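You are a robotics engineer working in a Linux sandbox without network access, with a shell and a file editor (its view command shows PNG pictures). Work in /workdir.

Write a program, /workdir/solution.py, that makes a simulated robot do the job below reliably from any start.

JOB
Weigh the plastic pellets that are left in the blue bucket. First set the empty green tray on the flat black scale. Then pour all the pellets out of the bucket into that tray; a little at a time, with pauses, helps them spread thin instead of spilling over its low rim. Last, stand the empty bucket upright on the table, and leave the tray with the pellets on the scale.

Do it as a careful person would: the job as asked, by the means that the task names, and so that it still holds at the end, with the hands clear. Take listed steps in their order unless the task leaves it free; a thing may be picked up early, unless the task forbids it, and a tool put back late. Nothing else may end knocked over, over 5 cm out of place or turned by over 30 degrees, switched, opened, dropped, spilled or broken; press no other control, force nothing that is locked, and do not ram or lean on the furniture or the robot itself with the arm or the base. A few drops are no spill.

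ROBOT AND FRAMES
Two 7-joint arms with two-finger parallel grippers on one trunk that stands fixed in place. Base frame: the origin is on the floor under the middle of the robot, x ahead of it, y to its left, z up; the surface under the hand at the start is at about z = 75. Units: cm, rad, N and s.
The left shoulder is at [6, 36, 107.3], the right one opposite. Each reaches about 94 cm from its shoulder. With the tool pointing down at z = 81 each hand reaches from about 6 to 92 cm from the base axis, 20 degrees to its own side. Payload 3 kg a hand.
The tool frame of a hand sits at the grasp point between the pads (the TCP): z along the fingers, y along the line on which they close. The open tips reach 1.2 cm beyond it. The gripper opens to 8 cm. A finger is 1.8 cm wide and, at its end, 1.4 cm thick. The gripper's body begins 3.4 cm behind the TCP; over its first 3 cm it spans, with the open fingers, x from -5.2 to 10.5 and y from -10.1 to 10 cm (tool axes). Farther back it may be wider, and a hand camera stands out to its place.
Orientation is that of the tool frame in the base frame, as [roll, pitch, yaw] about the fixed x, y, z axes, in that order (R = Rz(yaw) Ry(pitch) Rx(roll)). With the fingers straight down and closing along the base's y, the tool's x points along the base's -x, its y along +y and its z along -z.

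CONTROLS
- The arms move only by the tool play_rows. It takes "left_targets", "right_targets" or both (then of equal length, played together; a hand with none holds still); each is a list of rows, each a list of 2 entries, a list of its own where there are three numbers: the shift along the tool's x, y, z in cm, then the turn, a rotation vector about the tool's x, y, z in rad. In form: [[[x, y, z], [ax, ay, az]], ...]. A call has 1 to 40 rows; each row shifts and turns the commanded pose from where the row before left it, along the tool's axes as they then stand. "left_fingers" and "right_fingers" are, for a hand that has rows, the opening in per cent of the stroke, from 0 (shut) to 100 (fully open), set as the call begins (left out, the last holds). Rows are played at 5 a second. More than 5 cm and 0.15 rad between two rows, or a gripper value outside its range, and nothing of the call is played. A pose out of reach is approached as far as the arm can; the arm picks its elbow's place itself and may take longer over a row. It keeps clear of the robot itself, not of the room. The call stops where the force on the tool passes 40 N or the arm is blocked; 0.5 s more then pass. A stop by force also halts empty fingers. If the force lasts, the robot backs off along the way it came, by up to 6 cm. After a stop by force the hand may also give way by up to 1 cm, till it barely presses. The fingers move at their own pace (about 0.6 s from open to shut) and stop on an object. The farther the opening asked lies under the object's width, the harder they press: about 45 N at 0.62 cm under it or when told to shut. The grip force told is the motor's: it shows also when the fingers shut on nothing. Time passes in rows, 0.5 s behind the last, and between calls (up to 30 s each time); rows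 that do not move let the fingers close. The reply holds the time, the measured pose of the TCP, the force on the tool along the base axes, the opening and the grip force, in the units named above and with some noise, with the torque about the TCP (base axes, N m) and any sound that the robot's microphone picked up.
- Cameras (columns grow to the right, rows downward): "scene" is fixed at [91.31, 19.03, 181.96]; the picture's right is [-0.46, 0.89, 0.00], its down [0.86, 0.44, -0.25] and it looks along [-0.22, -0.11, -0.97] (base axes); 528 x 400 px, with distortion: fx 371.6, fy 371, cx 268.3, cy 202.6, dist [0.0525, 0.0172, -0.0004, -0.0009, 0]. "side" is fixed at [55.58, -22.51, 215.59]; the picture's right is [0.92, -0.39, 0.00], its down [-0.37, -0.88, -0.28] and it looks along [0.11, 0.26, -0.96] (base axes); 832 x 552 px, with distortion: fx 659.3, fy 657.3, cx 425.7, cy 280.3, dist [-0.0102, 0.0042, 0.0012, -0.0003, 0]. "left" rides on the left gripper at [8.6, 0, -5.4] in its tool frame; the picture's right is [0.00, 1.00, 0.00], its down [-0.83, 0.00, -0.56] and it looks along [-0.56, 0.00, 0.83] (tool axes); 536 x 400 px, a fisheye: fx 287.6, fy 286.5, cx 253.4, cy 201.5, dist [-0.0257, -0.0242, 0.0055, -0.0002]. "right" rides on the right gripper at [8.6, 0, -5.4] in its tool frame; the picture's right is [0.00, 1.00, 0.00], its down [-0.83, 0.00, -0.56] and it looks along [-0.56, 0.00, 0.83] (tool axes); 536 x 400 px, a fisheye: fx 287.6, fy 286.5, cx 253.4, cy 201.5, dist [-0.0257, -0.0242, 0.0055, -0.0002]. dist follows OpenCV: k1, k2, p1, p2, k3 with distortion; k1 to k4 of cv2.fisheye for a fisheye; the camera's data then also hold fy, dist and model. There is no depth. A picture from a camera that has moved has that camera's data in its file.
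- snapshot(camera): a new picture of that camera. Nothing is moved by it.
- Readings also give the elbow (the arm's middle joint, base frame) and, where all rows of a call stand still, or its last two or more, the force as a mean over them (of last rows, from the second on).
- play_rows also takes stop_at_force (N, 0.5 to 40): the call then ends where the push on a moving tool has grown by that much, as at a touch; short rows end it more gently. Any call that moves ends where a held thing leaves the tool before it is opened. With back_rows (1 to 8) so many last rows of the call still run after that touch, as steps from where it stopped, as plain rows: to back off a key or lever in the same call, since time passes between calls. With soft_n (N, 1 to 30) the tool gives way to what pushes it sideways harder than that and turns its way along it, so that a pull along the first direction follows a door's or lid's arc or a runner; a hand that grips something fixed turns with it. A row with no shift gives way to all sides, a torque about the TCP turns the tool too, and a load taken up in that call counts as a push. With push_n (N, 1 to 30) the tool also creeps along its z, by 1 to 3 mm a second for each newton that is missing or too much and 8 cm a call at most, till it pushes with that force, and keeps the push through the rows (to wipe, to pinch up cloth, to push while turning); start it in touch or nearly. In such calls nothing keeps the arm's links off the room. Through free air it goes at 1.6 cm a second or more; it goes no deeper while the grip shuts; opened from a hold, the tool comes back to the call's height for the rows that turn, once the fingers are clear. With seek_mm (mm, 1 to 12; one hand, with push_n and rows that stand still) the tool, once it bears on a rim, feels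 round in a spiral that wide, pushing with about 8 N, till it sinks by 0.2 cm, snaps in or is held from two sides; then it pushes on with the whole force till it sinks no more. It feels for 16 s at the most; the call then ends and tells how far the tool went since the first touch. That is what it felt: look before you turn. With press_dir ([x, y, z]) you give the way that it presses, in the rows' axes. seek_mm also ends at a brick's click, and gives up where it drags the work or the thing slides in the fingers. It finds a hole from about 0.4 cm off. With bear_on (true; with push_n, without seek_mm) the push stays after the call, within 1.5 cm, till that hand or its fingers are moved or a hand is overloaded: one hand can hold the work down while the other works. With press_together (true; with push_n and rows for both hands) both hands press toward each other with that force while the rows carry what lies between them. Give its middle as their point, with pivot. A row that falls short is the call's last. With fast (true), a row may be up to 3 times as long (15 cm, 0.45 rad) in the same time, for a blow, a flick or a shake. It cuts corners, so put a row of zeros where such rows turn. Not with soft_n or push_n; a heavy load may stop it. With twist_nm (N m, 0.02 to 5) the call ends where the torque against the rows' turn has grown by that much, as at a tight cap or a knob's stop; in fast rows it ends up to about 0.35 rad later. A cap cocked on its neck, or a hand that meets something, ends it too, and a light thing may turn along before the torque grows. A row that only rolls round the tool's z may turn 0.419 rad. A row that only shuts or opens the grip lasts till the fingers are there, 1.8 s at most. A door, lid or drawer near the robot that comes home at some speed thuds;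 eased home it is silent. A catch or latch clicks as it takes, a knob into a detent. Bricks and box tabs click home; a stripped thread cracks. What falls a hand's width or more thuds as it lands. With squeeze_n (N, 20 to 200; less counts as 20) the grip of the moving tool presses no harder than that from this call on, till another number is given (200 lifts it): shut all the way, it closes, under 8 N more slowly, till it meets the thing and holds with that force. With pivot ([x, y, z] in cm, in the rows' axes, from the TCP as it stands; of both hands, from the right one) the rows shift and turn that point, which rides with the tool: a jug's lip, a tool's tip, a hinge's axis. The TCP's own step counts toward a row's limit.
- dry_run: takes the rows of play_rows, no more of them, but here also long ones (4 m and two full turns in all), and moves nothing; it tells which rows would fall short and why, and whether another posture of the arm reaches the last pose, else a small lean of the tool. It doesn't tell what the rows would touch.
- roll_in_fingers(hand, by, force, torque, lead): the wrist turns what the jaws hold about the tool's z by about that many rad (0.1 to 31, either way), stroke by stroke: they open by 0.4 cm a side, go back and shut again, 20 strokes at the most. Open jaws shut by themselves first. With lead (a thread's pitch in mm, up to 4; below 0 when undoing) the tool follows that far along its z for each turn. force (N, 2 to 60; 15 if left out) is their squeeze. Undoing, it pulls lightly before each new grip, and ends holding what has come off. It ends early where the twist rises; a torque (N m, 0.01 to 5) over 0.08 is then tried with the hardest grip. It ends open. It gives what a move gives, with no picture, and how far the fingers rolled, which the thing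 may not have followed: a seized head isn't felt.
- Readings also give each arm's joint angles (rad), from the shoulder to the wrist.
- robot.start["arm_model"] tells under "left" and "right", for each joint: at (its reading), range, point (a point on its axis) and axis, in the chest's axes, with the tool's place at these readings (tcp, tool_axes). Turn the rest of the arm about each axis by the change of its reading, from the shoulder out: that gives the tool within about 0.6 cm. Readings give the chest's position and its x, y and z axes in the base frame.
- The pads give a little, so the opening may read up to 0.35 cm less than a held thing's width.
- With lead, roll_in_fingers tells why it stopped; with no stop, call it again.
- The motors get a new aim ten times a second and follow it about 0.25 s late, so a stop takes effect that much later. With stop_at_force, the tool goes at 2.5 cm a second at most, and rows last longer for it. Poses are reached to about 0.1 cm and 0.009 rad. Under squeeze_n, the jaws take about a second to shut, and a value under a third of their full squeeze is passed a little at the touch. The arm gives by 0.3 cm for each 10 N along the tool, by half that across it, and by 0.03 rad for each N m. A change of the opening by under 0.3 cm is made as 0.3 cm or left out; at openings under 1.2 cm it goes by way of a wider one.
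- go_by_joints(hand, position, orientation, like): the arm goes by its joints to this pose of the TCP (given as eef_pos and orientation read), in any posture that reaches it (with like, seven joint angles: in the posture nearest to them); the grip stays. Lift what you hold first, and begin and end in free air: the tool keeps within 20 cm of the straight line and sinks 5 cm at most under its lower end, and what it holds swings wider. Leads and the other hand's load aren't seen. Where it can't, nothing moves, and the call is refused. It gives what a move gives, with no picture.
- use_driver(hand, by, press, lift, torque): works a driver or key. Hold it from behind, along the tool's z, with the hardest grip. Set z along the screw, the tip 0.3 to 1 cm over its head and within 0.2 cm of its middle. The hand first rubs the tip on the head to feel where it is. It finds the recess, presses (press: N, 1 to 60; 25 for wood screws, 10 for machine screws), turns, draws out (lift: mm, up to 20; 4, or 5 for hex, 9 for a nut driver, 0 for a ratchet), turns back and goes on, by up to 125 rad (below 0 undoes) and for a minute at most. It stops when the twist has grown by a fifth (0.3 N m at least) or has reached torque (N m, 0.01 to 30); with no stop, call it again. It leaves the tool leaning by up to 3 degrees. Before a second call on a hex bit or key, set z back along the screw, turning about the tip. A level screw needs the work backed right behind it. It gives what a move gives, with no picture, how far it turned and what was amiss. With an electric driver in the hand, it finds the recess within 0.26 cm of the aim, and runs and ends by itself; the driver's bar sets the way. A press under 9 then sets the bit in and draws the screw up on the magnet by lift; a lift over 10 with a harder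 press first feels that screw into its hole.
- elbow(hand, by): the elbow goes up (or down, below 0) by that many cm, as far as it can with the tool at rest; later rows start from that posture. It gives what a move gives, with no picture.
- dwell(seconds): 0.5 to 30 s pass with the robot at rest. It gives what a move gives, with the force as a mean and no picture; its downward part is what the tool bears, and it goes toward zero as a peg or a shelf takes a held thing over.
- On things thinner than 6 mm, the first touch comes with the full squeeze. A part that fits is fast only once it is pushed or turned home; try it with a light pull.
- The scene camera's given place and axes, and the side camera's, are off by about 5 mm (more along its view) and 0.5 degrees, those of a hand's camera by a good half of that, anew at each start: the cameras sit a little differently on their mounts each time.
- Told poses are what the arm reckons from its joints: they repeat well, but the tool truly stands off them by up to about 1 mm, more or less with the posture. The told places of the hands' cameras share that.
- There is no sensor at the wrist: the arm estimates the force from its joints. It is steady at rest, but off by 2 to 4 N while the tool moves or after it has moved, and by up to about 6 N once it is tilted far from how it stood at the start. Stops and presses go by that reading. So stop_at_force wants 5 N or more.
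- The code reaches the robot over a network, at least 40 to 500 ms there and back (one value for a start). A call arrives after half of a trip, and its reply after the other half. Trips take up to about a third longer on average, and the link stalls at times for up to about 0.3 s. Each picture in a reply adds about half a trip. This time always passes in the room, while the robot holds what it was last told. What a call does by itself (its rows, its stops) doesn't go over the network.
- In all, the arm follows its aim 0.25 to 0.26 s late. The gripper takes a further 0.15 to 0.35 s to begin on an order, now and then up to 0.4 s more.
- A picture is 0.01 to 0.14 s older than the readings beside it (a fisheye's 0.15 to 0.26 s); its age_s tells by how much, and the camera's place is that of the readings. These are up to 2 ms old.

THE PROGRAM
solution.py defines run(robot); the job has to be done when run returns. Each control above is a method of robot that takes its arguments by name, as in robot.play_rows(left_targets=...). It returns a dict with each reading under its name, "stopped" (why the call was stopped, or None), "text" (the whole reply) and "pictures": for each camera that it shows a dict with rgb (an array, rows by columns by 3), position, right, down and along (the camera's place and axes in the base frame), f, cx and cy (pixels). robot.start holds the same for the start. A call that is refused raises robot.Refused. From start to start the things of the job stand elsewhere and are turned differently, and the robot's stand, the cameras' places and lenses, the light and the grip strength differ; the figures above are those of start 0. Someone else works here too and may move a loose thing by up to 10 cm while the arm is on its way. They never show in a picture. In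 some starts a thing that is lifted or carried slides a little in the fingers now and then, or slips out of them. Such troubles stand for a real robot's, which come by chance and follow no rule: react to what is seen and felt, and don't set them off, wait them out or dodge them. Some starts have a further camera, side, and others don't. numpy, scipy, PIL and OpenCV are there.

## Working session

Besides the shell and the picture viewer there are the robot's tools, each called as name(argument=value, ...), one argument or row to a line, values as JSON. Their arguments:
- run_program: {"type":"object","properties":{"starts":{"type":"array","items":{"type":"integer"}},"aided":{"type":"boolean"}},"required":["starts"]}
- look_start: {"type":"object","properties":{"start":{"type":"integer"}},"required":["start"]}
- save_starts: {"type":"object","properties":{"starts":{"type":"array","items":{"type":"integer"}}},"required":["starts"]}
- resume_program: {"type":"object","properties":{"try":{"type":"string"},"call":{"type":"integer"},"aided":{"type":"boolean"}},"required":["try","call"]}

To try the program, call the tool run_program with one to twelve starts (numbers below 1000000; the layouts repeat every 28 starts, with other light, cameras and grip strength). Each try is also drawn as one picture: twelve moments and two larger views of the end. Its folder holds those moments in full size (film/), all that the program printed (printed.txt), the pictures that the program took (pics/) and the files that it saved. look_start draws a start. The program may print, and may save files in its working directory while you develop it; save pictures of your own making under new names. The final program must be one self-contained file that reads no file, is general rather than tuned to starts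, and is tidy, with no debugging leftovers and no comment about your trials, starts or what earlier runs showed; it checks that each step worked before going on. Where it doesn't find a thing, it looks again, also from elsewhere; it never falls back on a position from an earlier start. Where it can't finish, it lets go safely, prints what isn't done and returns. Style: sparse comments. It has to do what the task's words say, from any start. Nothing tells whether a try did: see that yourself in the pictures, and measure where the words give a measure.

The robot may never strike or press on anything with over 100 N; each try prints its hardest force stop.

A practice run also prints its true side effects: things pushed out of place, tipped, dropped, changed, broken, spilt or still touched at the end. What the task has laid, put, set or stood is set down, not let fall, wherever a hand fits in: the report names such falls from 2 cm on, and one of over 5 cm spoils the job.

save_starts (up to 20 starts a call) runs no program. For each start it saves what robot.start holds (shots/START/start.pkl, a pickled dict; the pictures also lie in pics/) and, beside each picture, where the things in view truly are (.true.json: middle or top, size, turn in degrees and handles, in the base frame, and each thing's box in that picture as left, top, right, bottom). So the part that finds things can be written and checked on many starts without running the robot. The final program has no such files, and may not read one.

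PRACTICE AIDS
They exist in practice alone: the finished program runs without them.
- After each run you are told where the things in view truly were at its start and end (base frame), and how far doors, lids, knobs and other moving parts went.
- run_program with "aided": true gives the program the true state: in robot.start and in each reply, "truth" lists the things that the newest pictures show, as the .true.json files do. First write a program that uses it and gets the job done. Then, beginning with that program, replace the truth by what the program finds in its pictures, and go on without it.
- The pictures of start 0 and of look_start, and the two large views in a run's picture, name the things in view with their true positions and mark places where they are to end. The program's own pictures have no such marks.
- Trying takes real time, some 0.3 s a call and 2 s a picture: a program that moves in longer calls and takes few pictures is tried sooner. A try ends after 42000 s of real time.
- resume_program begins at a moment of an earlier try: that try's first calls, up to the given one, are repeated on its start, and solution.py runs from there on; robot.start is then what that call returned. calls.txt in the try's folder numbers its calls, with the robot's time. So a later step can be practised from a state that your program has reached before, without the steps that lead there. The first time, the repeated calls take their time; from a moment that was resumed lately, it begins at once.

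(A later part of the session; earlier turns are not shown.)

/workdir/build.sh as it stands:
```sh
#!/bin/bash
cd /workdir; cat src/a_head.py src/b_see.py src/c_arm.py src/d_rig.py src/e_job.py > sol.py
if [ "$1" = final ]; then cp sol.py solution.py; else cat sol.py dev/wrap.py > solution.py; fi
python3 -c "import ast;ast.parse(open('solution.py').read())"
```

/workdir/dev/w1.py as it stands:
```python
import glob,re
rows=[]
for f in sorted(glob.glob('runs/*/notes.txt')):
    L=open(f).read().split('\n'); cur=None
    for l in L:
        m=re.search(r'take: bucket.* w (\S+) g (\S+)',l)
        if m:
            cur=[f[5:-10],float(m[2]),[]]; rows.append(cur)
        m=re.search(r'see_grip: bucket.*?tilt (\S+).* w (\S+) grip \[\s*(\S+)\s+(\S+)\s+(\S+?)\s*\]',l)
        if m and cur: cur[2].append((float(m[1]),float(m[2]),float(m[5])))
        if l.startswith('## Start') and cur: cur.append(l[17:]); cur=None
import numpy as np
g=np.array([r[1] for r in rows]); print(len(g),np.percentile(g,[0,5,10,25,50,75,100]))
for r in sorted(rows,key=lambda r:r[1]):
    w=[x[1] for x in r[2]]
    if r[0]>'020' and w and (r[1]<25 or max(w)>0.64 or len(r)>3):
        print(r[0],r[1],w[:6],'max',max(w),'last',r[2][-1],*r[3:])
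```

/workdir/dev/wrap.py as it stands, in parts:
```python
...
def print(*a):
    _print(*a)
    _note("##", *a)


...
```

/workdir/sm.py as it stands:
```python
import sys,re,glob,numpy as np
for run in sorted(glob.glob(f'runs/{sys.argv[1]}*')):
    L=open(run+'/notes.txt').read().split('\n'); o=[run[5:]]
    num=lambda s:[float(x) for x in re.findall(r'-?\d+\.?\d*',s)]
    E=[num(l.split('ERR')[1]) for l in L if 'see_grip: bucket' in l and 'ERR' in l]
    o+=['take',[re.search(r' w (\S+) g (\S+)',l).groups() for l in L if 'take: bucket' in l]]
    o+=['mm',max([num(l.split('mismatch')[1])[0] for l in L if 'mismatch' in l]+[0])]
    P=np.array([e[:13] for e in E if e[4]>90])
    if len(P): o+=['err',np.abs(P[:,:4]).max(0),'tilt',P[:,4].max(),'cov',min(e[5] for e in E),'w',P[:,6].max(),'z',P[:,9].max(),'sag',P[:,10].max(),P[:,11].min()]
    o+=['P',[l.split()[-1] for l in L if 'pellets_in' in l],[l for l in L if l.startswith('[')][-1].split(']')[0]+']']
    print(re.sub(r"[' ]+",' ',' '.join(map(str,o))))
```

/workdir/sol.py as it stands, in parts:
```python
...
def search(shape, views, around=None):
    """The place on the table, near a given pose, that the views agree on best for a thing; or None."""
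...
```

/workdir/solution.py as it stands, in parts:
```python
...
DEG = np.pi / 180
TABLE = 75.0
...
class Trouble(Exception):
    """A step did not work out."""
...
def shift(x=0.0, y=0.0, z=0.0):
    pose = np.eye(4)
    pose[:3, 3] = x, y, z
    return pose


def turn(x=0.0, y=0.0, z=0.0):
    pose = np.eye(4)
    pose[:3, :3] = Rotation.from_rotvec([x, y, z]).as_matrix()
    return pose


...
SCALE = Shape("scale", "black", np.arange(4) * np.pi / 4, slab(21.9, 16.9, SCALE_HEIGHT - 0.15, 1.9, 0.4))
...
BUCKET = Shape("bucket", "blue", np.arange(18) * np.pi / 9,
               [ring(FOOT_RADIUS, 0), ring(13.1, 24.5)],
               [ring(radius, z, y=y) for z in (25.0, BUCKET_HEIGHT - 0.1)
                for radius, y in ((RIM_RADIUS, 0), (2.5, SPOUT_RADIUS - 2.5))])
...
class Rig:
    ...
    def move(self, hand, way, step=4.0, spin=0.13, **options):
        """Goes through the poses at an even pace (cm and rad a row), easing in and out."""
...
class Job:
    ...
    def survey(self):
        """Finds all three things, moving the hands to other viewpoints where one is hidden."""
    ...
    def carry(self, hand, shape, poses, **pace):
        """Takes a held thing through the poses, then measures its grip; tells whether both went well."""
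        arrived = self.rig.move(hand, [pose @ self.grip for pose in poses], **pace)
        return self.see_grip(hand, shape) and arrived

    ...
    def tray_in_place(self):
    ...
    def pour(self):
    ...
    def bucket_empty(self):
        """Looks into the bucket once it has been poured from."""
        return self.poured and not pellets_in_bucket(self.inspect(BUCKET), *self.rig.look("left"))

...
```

run_program(
  starts=[4037,526,2023,66,545,1025,535,2037],
  aided=true,
)

```text
start 4037: the program ran to its end; ended at 312 s after 212 calls; force stops 0; side effects: none; picture: runs/063_start4037/film.png
truly, at the start (base frame, cm): finished parts tray middle [63.0, -28.0, 77.0], turned 0.0 degrees; pellet scale middle [80.8, 2.7, 75.9], turned -115.0 degrees; bucket middle [65.0, 30.0, 88.2], turned 0.0 degrees; aisle row first table top top [134.0, 2.0, 75.0], turned 0.0 degrees; bucket handle middle [65.0, 16.7, 98.8], turned to 93.0 degrees (shut 93.0, open -93.0); pellet scale tare button middle [70.7, 1.3, 76.9], slid to -0.0 (shut 0.0, open 0.2)
truly, at the end (base frame, cm): finished parts tray middle [81.8, 2.9, 78.8], turned -24.0 degrees; pellet scale middle [80.8, 2.7, 75.9], turned -114.0 degrees; bucket middle [59.7, 37.7, 88.2], turned 8.0 degrees; aisle row first table top top [134.0, 2.0, 75.0], turned 0.0 degrees; bucket handle middle [61.4, 24.5, 98.8], turned to 93.0 degrees (shut 93.0, open -93.0); pellet scale tare button middle [70.7, 1.3, 76.9], slid to -0.0 (shut 0.0, open 0.2)
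truly, parts that move: bucket handle turns from 93 (shut) to -93 (open) degrees: 93 at the start, 84.9 to 93 on the way, 93 at the end; pellet scale tare button slides from 0 (shut) to 2 (open) mm: -0 at the start, -0 to -0 on the way, -0 at the end
Done.

start 526: the program ran to its end; ended at 268 s after 240 calls; force stops 0; side effects: none; picture: runs/063_start526/film.png
truly, at the start (base frame, cm): finished parts tray middle [53.0, -23.0, 77.0], turned 0.0 degrees; pellet scale middle [72.8, 10.3, 75.9], turned 88.0 degrees; bucket middle [39.1, 24.6, 88.2], turned -84.0 degrees; aisle row first table top top [124.0, 7.0, 75.0], turned 0.0 degrees; bucket handle middle [25.9, 23.3, 98.8], turned to 93.0 degrees (shut 93.0, open -93.0)
truly, at the end (base frame, cm): finished parts tray middle [70.9, 10.4, 78.8], turned -2.0 degrees; pellet scale middle [72.8, 10.3, 75.9], turned 88.0 degrees; bucket middle [47.4, 29.9, 88.2], turned 1.0 degrees; aisle row first table top top [124.0, 7.0, 75.0], turned 0.0 degrees; bucket handle middle [47.6, 16.6, 98.8], turned to 93.0 degrees (shut 93.0, open -93.0); pellet scale tare button middle [81.6, 15.5, 76.9], slid to -0.0 (shut 0.0, open 0.2)
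truly, parts that move: bucket handle turns from 93 (shut) to -93 (open) degrees: 93 at the start, 85.8 to 93 on the way, 93 at the end; pellet scale tare button slides from 0 (shut) to 2 (open) mm: -0 at the start, -0 to -0 on the way, -0 at the end
Done.

start 2023: the program ran to its end; ended at 303 s after 261 calls; force stops 0; side effects: none; picture: runs/063_start2023/film.png
truly, at the start (base frame, cm): finished parts tray middle [68.0, -23.0, 77.0], turned 0.0 degrees; pellet scale middle [78.6, 13.4, 75.9], turned 92.0 degrees; bucket middle [53.9, 44.4, 88.2], turned 160.0 degrees; aisle row first table top top [139.0, 7.0, 75.0], turned 0.0 degrees; bucket handle middle [58.4, 56.9, 98.8], turned to 93.0 degrees (shut 93.0, open -93.0)
truly, at the end (base frame, cm): finished parts tray middle [77.3, 12.8, 78.8], turned 1.0 degrees; pellet scale middle [78.6, 13.4, 75.9], turned 92.0 degrees; bucket middle [59.8, 43.4, 88.2], turned -1.0 degrees; aisle row first table top top [139.0, 7.0, 75.0], turned 0.0 degrees; bucket handle middle [59.7, 30.2, 98.8], turned to 93.0 degrees (shut 93.0, open -93.0); pellet scale tare button middle [87.0, 19.2, 76.9], slid to -0.0 (shut 0.0, open 0.2)
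truly, parts that move: bucket handle turns from 93 (shut) to -93 (open) degrees: 93 at the start, 84.9 to 93 on the way, 93 at the end; pellet scale tare button slides from 0 (shut) to 2 (open) mm: -0 at the start, -0 to -0 on the way, -0 at the end
Starting over: the tray is no longer where it was
Done.

start 66: the program ran to its end; ended at 309 s after 206 calls; force stops 0; side effects: none; picture: runs/063_start66/film.png
truly, at the start (base frame, cm): finished parts tray middle [68.0, -23.0, 77.0], turned 0.0 degrees; pellet scale middle [55.5, 1.9, 75.9], turned 16.0 degrees; bucket middle [70.0, 35.0, 88.2], turned 0.0 degrees; aisle row first table top top [139.0, 7.0, 75.0], turned 0.0 degrees; bucket handle middle [70.0, 21.7, 98.8], turned to 93.0 degrees (shut 93.0, open -93.0); pellet scale tare button middle [63.1, -4.9, 76.9], slid to -0.0 (shut 0.0, open 0.2)
truly, at the end (base frame, cm): finished parts tray middle [55.4, 3.3, 78.8], turned 106.0 degrees; pellet scale middle [55.5, 1.9, 75.9], turned 16.0 degrees; bucket middle [69.6, 34.9, 88.2], turned -2.0 degrees; aisle row first table top top [139.0, 7.0, 75.0], turned 0.0 degrees; pellet scale tare button middle [63.1, -4.9, 76.9], slid to -0.0 (shut 0.0, open 0.2); bucket handle middle [69.3, 21.6, 98.8], turned to 93.0 degrees (shut 93.0, open -93.0)
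truly, parts that move: bucket handle turns from 93 (shut) to -93 (open) degrees: 93 at the start, 82.4 to 93 on the way, 93 at the end; pellet scale tare button slides from 0 (shut) to 2 (open) mm: -0 at the start, -0 to -0 on the way, -0 at the end
Done.

start 545: the program ran to its end; ended at 302 s after 255 calls; force stops 0; side effects: none; picture: runs/063_start545/film.png
truly, at the start (base frame, cm): finished parts tray middle [68.0, -28.0, 77.0], turned 0.0 degrees; pellet scale middle [70.0, -2.0, 75.9], turned 90.0 degrees; bucket middle [57.6, 25.4, 88.2], turned 174.0 degrees; aisle row first table top top [139.0, 2.0, 75.0], turned 0.0 degrees; bucket handle middle [59.1, 38.6, 98.8], turned to 93.0 degrees (shut 93.0, open -93.0)
truly, at the end (base frame, cm): finished parts tray middle [68.2, -2.5, 78.8], turned 0.0 degrees; pellet scale middle [70.0, -2.0, 75.9], turned 90.0 degrees; bucket middle [56.3, 25.4, 88.2], turned 1.0 degrees; aisle row first table top top [139.0, 2.0, 75.0], turned 0.0 degrees; bucket handle middle [56.5, 12.2, 98.8], turned to 93.0 degrees (shut 93.0, open -93.0); pellet scale tare button middle [78.6, 3.5, 76.9], slid to -0.0 (shut 0.0, open 0.2)
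truly, parts that move: bucket handle turns from 93 (shut) to -93 (open) degrees: 93 at the start, 80.3 to 93 on the way, 93 at the end; pellet scale tare button slides from 0 (shut) to 2 (open) mm: -0 at the start, -0 to -0 on the way, -0 at the end
Starting over: the tray is no longer where it was
Done.

start 1025: the program ran to its end; ended at 302 s after 239 calls; force stops 0; side effects: none; picture: runs/063_start1025/film.png
truly, at the start (base frame, cm): finished parts tray middle [68.0, -23.0, 77.0], turned 0.0 degrees; pellet scale middle [68.2, 8.2, 75.9], turned 0.0 degrees; bucket middle [56.6, 37.1, 88.2], turned -170.0 degrees; aisle row first table top top [139.0, 7.0, 75.0], turned 0.0 degrees; bucket handle middle [54.2, 50.2, 98.8], turned to 93.0 degrees (shut 93.0, open -93.0); pellet scale tare button middle [73.7, -0.4, 76.9], slid to -0.0 (shut 0.0, open 0.2)
truly, at the end (base frame, cm): finished parts tray middle [68.6, 9.9, 78.8], turned 89.0 degrees; pellet scale middle [68.2, 8.2, 75.9], turned 0.0 degrees; bucket middle [59.3, 38.4, 88.2], turned 0.0 degrees; aisle row first table top top [139.0, 7.0, 75.0], turned 0.0 degrees; bucket handle middle [59.2, 25.1, 98.8], turned to 93.0 degrees (shut 93.0, open -93.0); pellet scale tare button middle [73.7, -0.4, 76.9], slid to -0.0 (shut 0.0, open 0.2)
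truly, parts that move: bucket handle turns from 93 (shut) to -93 (open) degrees: 93 at the start, 84.6 to 93 on the way, 93 at the end; pellet scale tare button slides from 0 (shut) to 2 (open) mm: -0 at the start, -0 to -0 on the way, -0 at the end
Done.

start 535: the program ran to its end; ended at 292 s after 214 calls; force stops 0; side effects: none; picture: runs/063_start535/film.png
truly, at the start (base frame, cm): finished parts tray middle [68.0, -33.0, 77.0], turned 0.0 degrees; pellet scale middle [70.0, -7.0, 75.9], turned 90.0 degrees; bucket middle [58.7, 20.0, 88.2], turned -85.0 degrees; aisle row first table top top [139.0, -3.0, 75.0], turned 0.0 degrees; bucket handle middle [45.5, 18.9, 98.8], turned to 93.0 degrees (shut 93.0, open -93.0); pellet scale tare button middle [78.6, -1.5, 76.9], slid to -0.0 (shut 0.0, open 0.2)
truly, at the end (base frame, cm): finished parts tray middle [68.1, -7.0, 78.8], turned 0.0 degrees; pellet scale middle [70.0, -7.0, 75.9], turned 90.0 degrees; bucket middle [58.4, 20.1, 88.2], turned 0.0 degrees; aisle row first table top top [139.0, -3.0, 75.0], turned 0.0 degrees; bucket handle middle [58.5, 6.9, 98.8], turned to 93.0 degrees (shut 93.0, open -93.0); pellet scale tare button middle [78.6, -1.5, 76.9], slid to -0.0 (shut 0.0, open 0.2)
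truly, parts that move: bucket handle turns from 93 (shut) to -93 (open) degrees: 93 at the start, 85.7 to 93 on the way, 93 at the end; pellet scale tare button slides from 0 (shut) to 2 (open) mm: -0 at the start, -0 to -0 on the way, -0 at the end
Done.

start 2037: the program ran to its end; ended at 304 s after 258 calls; force stops 0; side effects: none; picture: runs/063_start2037/film.png
truly, at the start (base frame, cm): finished parts tray middle [68.0, -28.0, 77.0], turned 0.0 degrees; pellet scale middle [53.8, 0.3, 75.9], turned 91.0 degrees; bucket middle [57.3, 30.2, 88.2], turned -172.0 degrees; aisle row first table top top [139.0, 2.0, 75.0], turned 0.0 degrees; bucket handle middle [55.5, 43.3, 98.8], turned to 93.0 degrees (shut 93.0, open -93.0); pellet scale tare button middle [62.3, 6.0, 76.9], slid to -0.0 (shut 0.0, open 0.2)
truly, at the end (base frame, cm): finished parts tray middle [52.0, 0.3, 78.8], turned 1.0 degrees; pellet scale middle [53.8, 0.3, 75.9], turned 91.0 degrees; bucket middle [57.8, 30.2, 88.2], turned -1.0 degrees; aisle row first table top top [139.0, 2.0, 75.0], turned 0.0 degrees; bucket handle middle [57.5, 16.9, 98.8], turned to 93.0 degrees (shut 93.0, open -93.0); pellet scale tare button middle [62.3, 6.0, 76.9], slid to -0.0 (shut 0.0, open 0.2)
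truly, parts that move: bucket handle turns from 93 (shut) to -93 (open) degrees: 93 at the start, 86.2 to 93 on the way, 93 at the end; pellet scale tare button slides from 0 (shut) to 2 (open) mm: -0 at the start, -0 to -0 on the way, -0 at the end
Starting over: the tray is no longer where it was
Done.
```

```bash
cd /workdir && python3 sm.py 063; sed -i "s/r\[0\]>'020' and w and (r\[1\]<25 or max(w)>0.64 or len(r)>3)/r[0]>sys.argv[1] and w/; 1s/$/,sys/" dev/w1.py; python3 dev/w1.py 063
```

```text
063_start1025 take [( 0.39 , 24.9 ), ( 0.39 , 24.6 )] mm 0.0 err [1. 0.6 0.4 2. ] tilt 140.0 cov 0.33 w 0.65 z 24.4 sag 12.0 -5.0 P [ 0 , 0 , 0.54 ] [239 301s]
063_start2023 take [( 0.38 , 22.0 ), ( 0.38 , 21.7 )] mm 0.218 err [1. 0.7 0.6 2. ] tilt 139.0 cov 0.58 w 0.54 z 24.3 sag 7.0 -13.0 P [ 0 , 0 , 0.58 ] [261 303s]
063_start2037 take [( 0.39 , 30.0 ), ( 0.39 , 30.4 )] mm 0.0 err [0.5 0.2 0.8 2. ] tilt 137.0 cov 0.54 w 0.54 z 23.8 sag 6.0 -2.0 P [ 0 , 0 , 0.64 ] [258 304s]
063_start4037 take [( 0.39 , 22.1 )] mm 0.0 err [0.4 0.5 0.7 1. ] tilt 138.0 cov 0.71 w 0.66 z 23.7 sag 9.0 -4.0 P [ 0 , 0 , 0.61 ] [212 311s]
063_start526 take [( 0.39 , 20.4 ), ( 0.4 , 20.8 )] mm 0.0 err [0.8 0.4 0.3 1. ] tilt 138.0 cov 0.67 w 0.73 z 23.9 sag 10.0 -4.0 P [ 0 , 0 , 0.58 ] [240 268s]
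063_start535 take [( 0.4 , 24.9 )] mm 0.0 err [0.3 0.8 0.6 3. ] tilt 137.0 cov 0.71 w 0.63 z 24.6 sag 10.0 -4.0 P [ 0 , 0 , 0.53 ] [214 292s]
063_start545 take [( 0.4 , 22.6 ), ( 0.4 , 22.8 )] mm 0.0 err [0.4 0.8 0.8 2. ] tilt 134.0 cov 0.5 w 0.94 z 25.2 sag 17.0 -5.0 P [ 0 , 0 , 0.61 ] [255 302s]
063_start66 take [( 0.39 , 22.0 )] mm 0.0 err [0.7 0.6 0.3 1. ] tilt 137.0 cov 0.75 w 0.77 z 24.1 sag 12.0 -4.0 P [ 0 , 0 , 0.60 ] [206 308s]
130 [ 3.9   20.58  21.7   24.225 28.7   38.875 45.5  ]
063_start526 20.4 [0.51, 0.49, 0.68] max 0.68 last (8.1, 0.68, 23.9)
063_start526 20.8 [0.43, 0.42, 0.4, 0.4, 0.4, 0.42] max 0.73 last (0.1, 0.51, 24.0)
063_start2023 21.7 [0.41, 0.41, 0.38, 0.38, 0.41, 0.41] max 0.54 last (1.3, 0.46, 24.5)
063_start2023 22.0 [0.41, 0.38, 0.59] max 0.59 last (1.8, 0.59, 23.7)
063_start66 22.0 [0.4, 0.4, 0.39, 0.39, 0.39, 0.41] max 0.77 last (1.0, 0.48, 24.6)
063_start4037 22.1 [0.39, 0.39, 0.39, 0.39, 0.39, 0.43] max 0.66 last (0.7, 0.51, 24.1)
063_start545 22.6 [0.4, 0.4, 0.57] max 0.57 last (1.0, 0.57, 24.1)
063_start545 22.8 [0.4, 0.4, 0.4, 0.4, 0.4, 0.42] max 0.94 last (0.5, 0.44, 24.9)
063_start1025 24.6 [0.39, 0.39, 0.39, 0.39, 0.39, 0.4] max 0.65 last (1.6, 0.43, 24.1)
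063_start1025 24.9 [0.4, 0.4, 0.6] max 0.6 last (4.6, 0.6, 23.9)
063_start535 24.9 [0.43, 0.43, 0.43, 0.43, 0.43, 0.43] max 0.63 last (1.0, 0.43, 23.5)
063_start2037 30.0 [0.41, 0.39, 0.49] max 0.49 last (3.8, 0.49, 24.0)
063_start2037 30.4 [0.39, 0.39, 0.39, 0.39, 0.39, 0.41] max 0.54 last (0.6, 0.41, 23.8)
```

```bash
cd /workdir && cat > dev/w3.py <<'EOF'
import re,sys
for r in sys.argv[1:]:
    o=[]
    for l in open(f'runs/{r}/notes.txt'):
        m=re.search(r'^\[(\d+) .*see_grip: bucket.*ERR.* tilt (\S+) cov.* w (\S+) grip \[(.*?)\] \[(.*?)\](?: bail \[(.*?)\])?',l)
        if m: o.append(f"{m[2]}°:{m[3]}/{m[4].split()[2]}/{m[5].split()[1].rstrip('.')}/{m[6].split()[2] if m[6] else ''}")
    print(r,*o)
EOF
python3 dev/w3.py 063_start545 063_start66 063_start526 023_start545 023_start66 023_start526; tail -12 runs/063_start4037/notes.txt | cut -c1-150
```

```text
063_start545 25°:0.4/23.8/0/-1.6 25°:0.4/23.6/-0/-1.6 6°:0.57/24.1/1/-1. 25°:0.4/23.8/2/-1.4 26°:0.4/24.1/-0/-1.4 30°:0.4/24.2/-0/-1.4 46°:0.4/24.4/-0/-1.3 65°:0.4/24.5/-1/-1.3 84°:0.42/24.6/-1/-1.2 90°:0.48/24.8/-1/-1.3 93°:0.57/24.5/-3/-1.7 95°:0.65/24.7/-3/-1.7 98°:0.73/24.9/-3/-1.8 101°:0.8/24.9/-4/-1.8 103°:0.84/24.9/-4/-1.9 106°:0.86/24.9/-4/-1.9 107°:0.86/24.9/-4/-1.9 109°:0.86/24.9/-4/-1.9 110°:0.86/25./-4/-1.8 112°:0.88/25./-4/-1.9 113°:0.88/25.2/-4/-1.9 116°:0.88/25.2/-4/-1.9 117°:0.88/25.2/-4/-1.9 118°:0.88/25.2/-4/-1.9 126°:0.9/25.1/-5/-1.9 134°:0.9/25.1/-5/-1.8 134°:0.9/25.2/-5/-1.9 134°:0.9/25.2/-5/-1.9 134°:0.9/25.1/-5/-1.9 134°:0.92/25.2/-5/-1.9 134°:0.92/25.1/-5/-1.9 134°:0.94/25.1/-5/-1.9 98°:0.9/25.1/-5/-1.7 84°:0.42/24.9/-5/-1.4 46°:0.4/24.7/-6/-0.7 26°:0.4/24.5/-6/-0.8 25°:0.4/24.5/-7/-0.7 2°:0.44/24.9/-7/-0.7
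063_start66 25°:0.4/23.6/0/-1.6 26°:0.4/23.7/0/-1.6 30°:0.39/23.7/0/-1.6 45°:0.39/23.6/-0/-1.6 65°:0.39/23.6/-1/-1.6 84°:0.41/23.6/-1/-1.6 91°:0.46/23.8/-1/-1.6 97°:0.47/23.8/-1/-1.6 99°:0.47/23.7/-1/-1.7 100°:0.48/23.6/-0/-1.6 101°:0.48/23.6/-1/-1.7 103°:0.48/23.5/-1/-1.6 105°:0.49/23.7/-2/-1.7 108°:0.49/23.8/-2/-1.6 109°:0.49/23.7/-2/-1.7 110°:0.49/23.7/-2/-1.7 111°:0.49/23.6/-2/-1.6 110°:0.58/23.6/-2/-1.9 114°:0.58/23.8/-1/-1.9 115°:0.62/23.8/-3/-1.7 118°:0.61/23.8/-3/-1.7 127°:0.61/23.7/-4/-1.7 137°:0.62/23.7/-4/-1.8 137°:0.62/23.7/-4/-1.7 135°:0.67/23.7/-4/-1.8 137°:0.67/23.8/-4/-1.8 134°:0.76/24./-4/-1.8 137°:0.76/24./-4/-1.8 136°:0.77/24.1/-4/-1.9 101°:0.74/24.1/-3/-1.8 79°:0.41/24./-5/-1.5 46°:0.39/24./-5/-1. 25°:0.39/24.1/-6/-1. 25°:0.39/24.2/-5/-1. 4°:0.48/24.6/-6/-0.7
063_start526 29°:0.51/23.8/-3/4.2 27°:0.49/23.9/-2/4.1 9°:0.68/23.9/-4/6.2 27°:0.43/23.4/-1/-1.5 26°:0.42/23.4/-1/-1.4 31°:0.4/22.9/-1/-1.5 45°:0.4/22.3/-1/-1.5 65°:0.4/22.8/-2/-1.4 84°:0.42/23.8/-2/-1.4 91°:0.55/23.9/-3/-1.6 98°:0.59/23.9/-3/-1.7 101°:0.59/23.8/-4/-1.7 102°:0.59/23.8/-4/-1.7 104°:0.59/23.9/-4/-1.7 106°:0.59/23.9/-4/-1.7 107°:0.6/23.8/-4/-1.7 109°:0.59/23.7/-4/-1.7 110°:0.6/23.7/-4/-1.7 111°:0.6/23.7/-4/-1.7 113°:0.6/23.6/-4/-1.7 114°:0.6/23.4/-4/-1.7 116°:0.6/23.3/-4/-1.7 117°:0.6/23.3/-4/-1.7 118°:0.6/23.2/-4/-1.6 127°:0.6/23.2/-4/-1.7 137°:0.62/23.3/-4/-1.7 138°:0.62/23.3/-4/-1.7 137°:0.62/23.3/-4/-1.8 138°:0.62/23.3/-4/-1.8 137°:0.65/23.3/-4/-1.7 138°:0.65/23.3/-4/-1.7 137°:0.73/23.3/-3/-1.8 102°:0.64/23.6/-4/-1.7 78°:0.42/23.7/-3/-1.3 48°:0.4/23.5/-4/-1.2 24°:0.39/23.2/-9/-0.8 23°:0.4/23.3/-10/-0.7 4°:0.51/24./-10/-0.3
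023_start545 0°:0.4/23./-0/-1.6 2°:0.44/23.2/0/-1.5 2°:0.42/23.4/-1/-1.6 2°:0.42/23.6/-1/-1.6 10°:0.44/23.5/-3/-1.4 29°:0.4/23.8/-0/-1.5 58°:0.4/23.9/-1/-1.5 84°:0.4/23.7/-2/-1.4 91°:0.44/23.9/-2/-1.5 93°:0.48/23.9/-4/-1.4 97°:0.5/24.2/-5/-1.4 102°:0.5/24.4/-5/-1.4 104°:0.5/24.5/-5/-1.4 105°:0.5/24.6/-5/-1.4 106°:0.5/24.6/-5/-1.4 108°:0.5/24.5/-5/-1.4 110°:0.5/24.5/-5/-1.4 111°:0.5/24.6/-5/-1.4 113°:0.5/24.6/-4/-1.4 115°:0.5/24.8/-4/-1.5 117°:0.5/24.9/-4/-1.5 118°:0.5/24.9/-4/-1.4 119°:0.5/24.9/-5/-1.5 128°:0.5/24.5/-5/-1.5 138°:0.53/24.2/-5/-1.5 138°:0.53/24.1/-4/-1.4 138°:0.53/24./-4/-1.4 138°:0.53/24./-4/-1.4 138°:0.53/24.1/-4/-1.4 138°:0.53/24./-4/-1.4 138°:0.53/24./-4/-1.5 103°:0.5/24.5/-5/-1.4 66°:0.48/24.3/-4/-1.4 31°:0.42/24.1/-4/-1.3 1°:0.4/23.6/-5/-1.3 1°:0.4/23.6/-5/-1.3
023_start66 6°:0.57/23.9/-1/-1.1 7°:0.6/24.6/-2/-1. 15°:0.65/24.7/-5/-0.8 29°:0.39/24.6/-2/-1.4 58°:0.39/24.5/-3/-1.4 87°:0.41/24.3/-3/-1.4 91°:0.44/24.2/-6/-1.1 96°:0.47/24.2/-9/-0.9 99°:0.47/24.3/-9/-0.9 101°:0.47/24.2/-8/-0.9 102°:0.47/24.2/-9/-0.9 104°:0.47/24.3/-9/-0.9 106°:0.47/24.3/-10/-0.9 107°:0.47/24.3/-10/-0.9 110°:0.47/24.3/-10/-0.9 111°:0.47/24.3/-10/-1. 112°:0.47/24.3/-10/-0.9 113°:0.47/24.3/-10/-0.9 115°:0.47/24.3/-10/-0.9 116°:0.47/24.4/-10/-0.8 118°:0.47/24.4/-10/-0.8 127°:0.47/24.4/-9/-0.8 137°:0.47/24.1/-9/-0.9 137°:0.47/23.9/-10/-0.9 135°:0.54/23.9/-10/-1. 137°:0.55/24./-10/-1. 137°:0.55/24./-9/-1. 137°:0.55/24./-9/-1. 137°:0.55/24./-10/-1. 101°:0.55/24.3/-8/-0.9 68°:0.39/24.4/-12/-0.5 30°:0.39/24.4/-12/-0.5 4°:0.52/24.8/-13/-0.1 4°:0.52/25.1/-13/-0.1
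023_start526 8°:0.62/23.5/6/4.6 9°:0.87/23.6/6/6.9 7°:0.6/24./-2/-1. 7°:0.62/24.7/-2/-1. 15°:0.66/23.9/-0/-0.9 26°:0.52/23.8/-0/-1.1 56°:0.39/24.2/-2/-1.5 85°:0.42/24.3/-2/-1.4 91°:0.52/24.2/-2/-1.6 97°:0.56/24./-3/-1.7 100°:0.57/23.9/-3/-1.7 102°:0.57/24./-3/-1.7 104°:0.57/24./-3/-1.8 106°:0.57/23.9/-3/-1.7 107°:0.57/23.9/-4/-1.8 108°:0.59/23.8/-3/-1.7 110°:0.59/23.7/-4/-1.7 111°:0.59/23.7/-4/-1.8 113°:0.59/23.7/-4/-1.7 114°:0.59/23.6/-4/-1.7 115°:0.59/23.4/-4/-1.7 117°:0.59/23.3/-4/-1.7 118°:0.59/23.2/-4/-1.7 127°:0.59/23.2/-4/-1.7 137°:0.6/23.2/-3/-1.8 137°:0.6/23.2/-3/-1.7 137°:0.61/23.3/-3/-1.7 137°:0.61/23.3/-3/-1.8 134°:0.74/23.4/-4/-1.9 138°:0.74/23.5/-3/-1.9 137°:0.78/23.5/-3/-1.9 98°:0.82/24./-5/-1.8 77°:0.4/23.8/-6/-1.4 27°:0.39/23.8/-8/-0.7 5°:0.59/24.3/-10/-0.2 5°:0.59/25./-10/-0.1
[188 270s] see_grip: bucket [ 64.8  36.6 102.9] yaw -0 tilt 24.9 ERR [ 0.1 -0.3  0. ] -0 tilt 25 cov 0.79 w 0.39 grip [ -5.3 -11.5  23.7] [-0. -5. -1.
[192 276s] see_grip: bucket [67.6 36.  94.2] yaw -2 tilt 24.8 ERR [ 0.  -0.4 -0.2] -1 tilt 25 cov 0.75 w 0.39 grip [ -5.3 -11.5  23.9] [-0. -6. -1.] b
[196 282s] see_grip: bucket [64.6 30.2 91. ] yaw -0 tilt 0.7 ERR [0.1 0.4 0.2] -0 tilt 4 cov 0.88 w 0.51 grip [ -5.4 -11.5  24.1] [-1. -7. -1.] bail [
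  !![197] stopped in row 15 (left hand): the force on the tool changed by as much as was asked; the commanded pose now l
[203 297s] update: bucket [59.5 37.7 88.2] yaw 7 tilt 0.0 ERR [-0.2  0.   0. ] -1 tilt 0 cov 0.79
[206 302s] update: bucket [59.7 37.9 88.2] yaw 10 tilt 0.0 ERR [0.  0.2 0. ] 2 tilt 0 cov 1.0
[206 302s] pellets_in_bucket: 0
[209 305s] update: bucket [59.7 37.9 88.2] yaw 8 tilt 0.0 ERR [0.  0.2 0. ] 0 tilt 0 cov 1.0
[209 305s] pellets_in_bucket: 0
[212 311s] update: tray [81.8  2.8 78.8] yaw -25 tilt 0.0 ERR [-0.  -0.1  0. ] -1 tilt 0 cov 1.0
[212 311s] pellets_in_tray: 0.61
## Done.
```

```bash
cd /workdir && grep -nE "plan_pour|take: bucket" runs/063_start526/notes.txt runs/063_start545/notes.txt| cut -c1-120; cat > dev/t_shallow.py <<'EOF'


def _run(robot):
    job = Job(robot)
    rig = job.rig
    job.poses[SCALE] = shift(72.8, 10.3, TABLE) @ turn(z=-2 * DEG)
    job.survey()
    job.tray_in_place()
    old, old_take = rig.fingers, job.take
    def fingers(hand, opening):
        if hand == "left" and opening == 0:
            old(hand, 12)
            rig.move(hand, [rig.aim[hand] @ shift(z=-SHALLOW)], step=0.2)
        return old(hand, opening)
    def take(*a):
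        old_take(*a)
        job.grip = job.grip @ shift(z=-SHALLOW)
    rig.fingers, job.take = fingers, take
    def move_bucket(poses, **pace):
        if not job.carry("left", BUCKET, poses, **pace):
            raise Trouble("the bucket did not come along")
    job.move_bucket = move_bucket
    try:
        job.pour()
        print(job.bucket_empty(), job.tray_in_place())
    except Trouble as e:
        print(e)
EOF
./build.sh; cat dev/t_shallow.py >> solution.py; echo "SHALLOW = 0.8" >> solution.py
```

```text
runs/063_start526/notes.txt:14:[41 51s] plan_pour: None
runs/063_start526/notes.txt:18:[56 74s] take: bucket [39.2 24.8 88.2] yaw -83 tilt 0.0 ERR [-0.3  0.3  0. ] 0 tilt 0 w 0
runs/063_start526/notes.txt:24:[75 100s] plan_pour: (array([47.8, 29. ]), False, 0, 0)
runs/063_start526/notes.txt:27:[90 123s] take: bucket [48.3 29.1 88.2] yaw -25 tilt 0.0 ERR [ 0.   0.  -0.1] 0 tilt 0 w 
runs/063_start545/notes.txt:21:[56 63s] plan_pour: None
runs/063_start545/notes.txt:25:[71 88s] take: bucket [57.5 25.7 88.2] yaw 174 tilt 0.0 ERR [-0.3  0.3 -0.1] 0 tilt 0 w 0
runs/063_start545/notes.txt:31:[90 122s] plan_pour: (array([56.5, 25.7]), False, 0, 0)
runs/063_start545/notes.txt:34:[105 146s] take: bucket [56.9 25.6 88.2] yaw 52 tilt 0.0 ERR [ 0.2  0.1 -0.1] 0 tilt 0 w 
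```

resume_program(
  try="063_start526",
  call=75,
  aided=true,
)

```text
start 526: the program ran to its end; ended at 282 s after 175 calls; force stops 0; side effects: none; picture: runs/064_start526/film.png
truly, at the start (base frame, cm): finished parts tray middle [53.0, -23.0, 77.0], turned 0.0 degrees; pellet scale middle [72.8, 10.3, 75.9], turned 88.0 degrees; bucket middle [39.1, 24.6, 88.2], turned -84.0 degrees; aisle row first table top top [124.0, 7.0, 75.0], turned 0.0 degrees; bucket handle middle [25.9, 23.3, 98.8], turned to 93.0 degrees (shut 93.0, open -93.0)
truly, at the end (base frame, cm): finished parts tray middle [70.9, 10.4, 78.8], turned -2.0 degrees; pellet scale middle [72.8, 10.3, 75.9], turned 88.0 degrees; bucket middle [47.7, 28.7, 88.2], turned -1.0 degrees; aisle row first table top top [124.0, 7.0, 75.0], turned 0.0 degrees; bucket handle middle [47.4, 15.4, 98.8], turned to 93.0 degrees (shut 93.0, open -93.0); pellet scale tare button middle [81.6, 15.5, 76.9], slid to -0.0 (shut 0.0, open 0.2)
truly, parts that move: bucket handle turns from 93 (shut) to -93 (open) degrees: 93 at the start, 81 to 93 on the way, 93 at the end; pellet scale tare button slides from 0 (shut) to 2 (open) mm: -0 at the start, -0 to -0 on the way, -0 at the end
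  !![23] stopped in row 6 (left hand): the held thing left the tool; the commanded pose is now the measured one
True True
```

```bash
cd /workdir && python3 dev/w3.py 064_start526
```

```text
064_start526 25°:0.39/24.3/-1/-1.4 25°:0.4/24.3/-1/-1.3 30°:0.39/23.8/-0/-1.3 45°:0.39/23.3/-0/-1.3 65°:0.4/23.8/-2/-1.3 83°:0.44/24.4/-2/-1.3 88°:0.61/24.6/-3/-1.5 93°:0.79/24.5/-4/-1.8 99°:0.85/24.4/-5/-1.8 101°:0.86/24.5/-5/-1.8 104°:0.86/24.4/-5/-1.9 105°:0.86/24.3/-5/-1.9 106°:0.87/24.2/-5/-1.8 107°:0.87/24.2/-5/-1.8 109°:0.87/24.1/-5/-1.9 110°:0.88/24.2/-5/-1.9 112°:0.88/24.1/-5/-1.9 114°:0.88/24.1/-5/-1.9 115°:0.88/24.1/-5/-1.9 117°:0.88/24.1/-5/-1.9 118°:0.88/24.1/-5/-1.9 127°:0.88/24./-5/-1.9 137°:0.9/24.1/-5/-1.9 138°:0.9/24.1/-5/-1.9 137°:0.91/24.1/-5/-1.9 137°:0.91/24.2/-5/-1.9 137°:0.94/24.2/-5/-1.9 137°:0.94/24.2/-5/-1.9 137°:0.94/24.2/-5/-2. 102°:0.88/24.3/-5/-1.9 83°:0.45/24.3/-6/-1.5 48°:0.39/24.2/-6/-0.8 25°:0.39/24.1/-7/-0.8 25°:0.39/24.1/-7/-0.7 7°:0.59/25.1/-9/-0.3
```

```bash
cd /workdir && sed -i 's/^SHALLOW = 0.8/SHALLOW = 1.5/; s/old(hand, 12)/pass/' solution.py
```

```text
(no output)
```

resume_program(
  try="063_start526",
  call=75,
  aided=true,
)

```text
start 526: the program ran to its end; ended at 132 s after 23 calls; force stops 0; side effects: bucket is still touched; bucket/bail is still touched; picture: runs/065_start526/film.png
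truly, at the start (base frame, cm): finished parts tray middle [53.0, -23.0, 77.0], turned 0.0 degrees; pellet scale middle [72.8, 10.3, 75.9], turned 88.0 degrees; bucket middle [39.1, 24.6, 88.2], turned -84.0 degrees; aisle row first table top top [124.0, 7.0, 75.0], turned 0.0 degrees; bucket handle middle [25.9, 23.3, 98.8], turned to 93.0 degrees (shut 93.0, open -93.0)
truly, at the end (base frame, cm): finished parts tray middle [70.9, 10.4, 78.8], turned -2.0 degrees; pellet scale middle [72.8, 10.3, 75.9], turned 88.0 degrees; bucket middle [48.6, 29.2, 88.3], turned -25.0 degrees; aisle row first table top top [124.0, 7.0, 75.0], turned 0.0 degrees; bucket handle middle [42.9, 17.2, 100.8], turned to 84.6 degrees (shut 93.0, open -93.0)
truly, parts that move: bucket handle turns from 93 (shut) to -93 (open) degrees: 93 at the start, 84.6 to 93 on the way, 84.6 at the end; pellet scale tare button slides from 0 (shut) to 2 (open) mm: -0 at the start, -0 to -0 on the way, -0 at the end
the fingers did not get the bucket's wall
```

```bash
cd /workdir && python3 dev/w3.py 065_start526; grep "take: bucket" runs/065_start526/notes.txt
```

```text
065_start526
```

```bash
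cd /workdir && sed -i 's/^SHALLOW = 1.5/SHALLOW = 1.15/' solution.py
```

```text
(no output)
```

resume_program(
  try="063_start526",
  call=75,
  aided=true,
)

```text
start 526: the program ran to its end; ended at 280 s after 173 calls; force stops 0; side effects: none; picture: runs/066_start526/film.png
truly, at the start (base frame, cm): finished parts tray middle [53.0, -23.0, 77.0], turned 0.0 degrees; pellet scale middle [72.8, 10.3, 75.9], turned 88.0 degrees; bucket middle [39.1, 24.6, 88.2], turned -84.0 degrees; aisle row first table top top [124.0, 7.0, 75.0], turned 0.0 degrees; bucket handle middle [25.9, 23.3, 98.8], turned to 93.0 degrees (shut 93.0, open -93.0)
truly, at the end (base frame, cm): finished parts tray middle [70.9, 10.4, 78.8], turned -2.0 degrees; pellet scale middle [72.8, 10.3, 75.9], turned 88.0 degrees; bucket middle [47.8, 29.0, 88.2], turned 1.0 degrees; aisle row first table top top [124.0, 7.0, 75.0], turned 0.0 degrees; bucket handle middle [48.1, 15.7, 98.8], turned to 93.0 degrees (shut 93.0, open -93.0); pellet scale tare button middle [81.6, 15.5, 76.9], slid to -0.0 (shut 0.0, open 0.2)
truly, parts that move: bucket handle turns from 93 (shut) to -93 (open) degrees: 93 at the start, 79.3 to 93 on the way, 93 at the end; pellet scale tare button slides from 0 (shut) to 2 (open) mm: -0 at the start, -0 to -0 on the way, -0 at the end
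True True
```

```bash
cd /workdir && python3 dev/w3.py 066_start526; grep "take: bucket" runs/066_start526/notes.txt
```

```text
066_start526 25°:0.39/24.6/-1/-1.2 25°:0.4/24.6/-1/-1.3 30°:0.39/24.2/-0/-1.2 45°:0.39/23.7/-1/-1.2 64°:0.4/24.1/-2/-1.1 83°:0.45/24.7/-2/-1.1 87°:0.66/25./-4/-1.4 94°:0.82/24.8/-5/-1.8 98°:0.88/24.7/-5/-1.9 101°:0.9/24.6/-5/-1.9 103°:0.91/24.6/-6/-1.9 104°:0.92/24.5/-5/-1.9 105°:0.92/24.4/-6/-1.9 107°:0.94/24.4/-6/-1.9 108°:0.94/24.4/-6/-1.9 110°:0.95/24.4/-6/-1.8 111°:0.95/24.4/-6/-1.9 113°:0.95/24.4/-6/-1.9 114°:0.95/24.4/-6/-1.9 116°:0.95/24.4/-6/-1.9 118°:0.96/24.4/-6/-1.9 127°:0.96/24.4/-6/-1.9 135°:1.03/24.4/-6/-1.9 134°:1.03/24.5/-6/-1.9 134°:1.03/24.5/-6/-1.9 134°:1.03/24.5/-6/-1.9 134°:1.03/24.4/-6/-1.9 134°:1.03/24.5/-6/-2. 134°:1.03/24.4/-6/-2. 98°:1.0/24.5/-6/-1.8 82°:0.59/24.5/-7/-1.5 52°:0.4/24.4/-8/-0.5 25°:0.4/24.4/-8/-0.5 25°:0.4/24.5/-8/-0.6 4°:0.51/25.1/-9/-0.2
[23 132s] take: bucket [48.3 29.1 88.2] yaw -25 tilt 0.0 ERR [ 0.   0.  -0.1] 0 tilt 0 w 0.39 g 21.2 bail [-5.9  0.7 -1.2]
```

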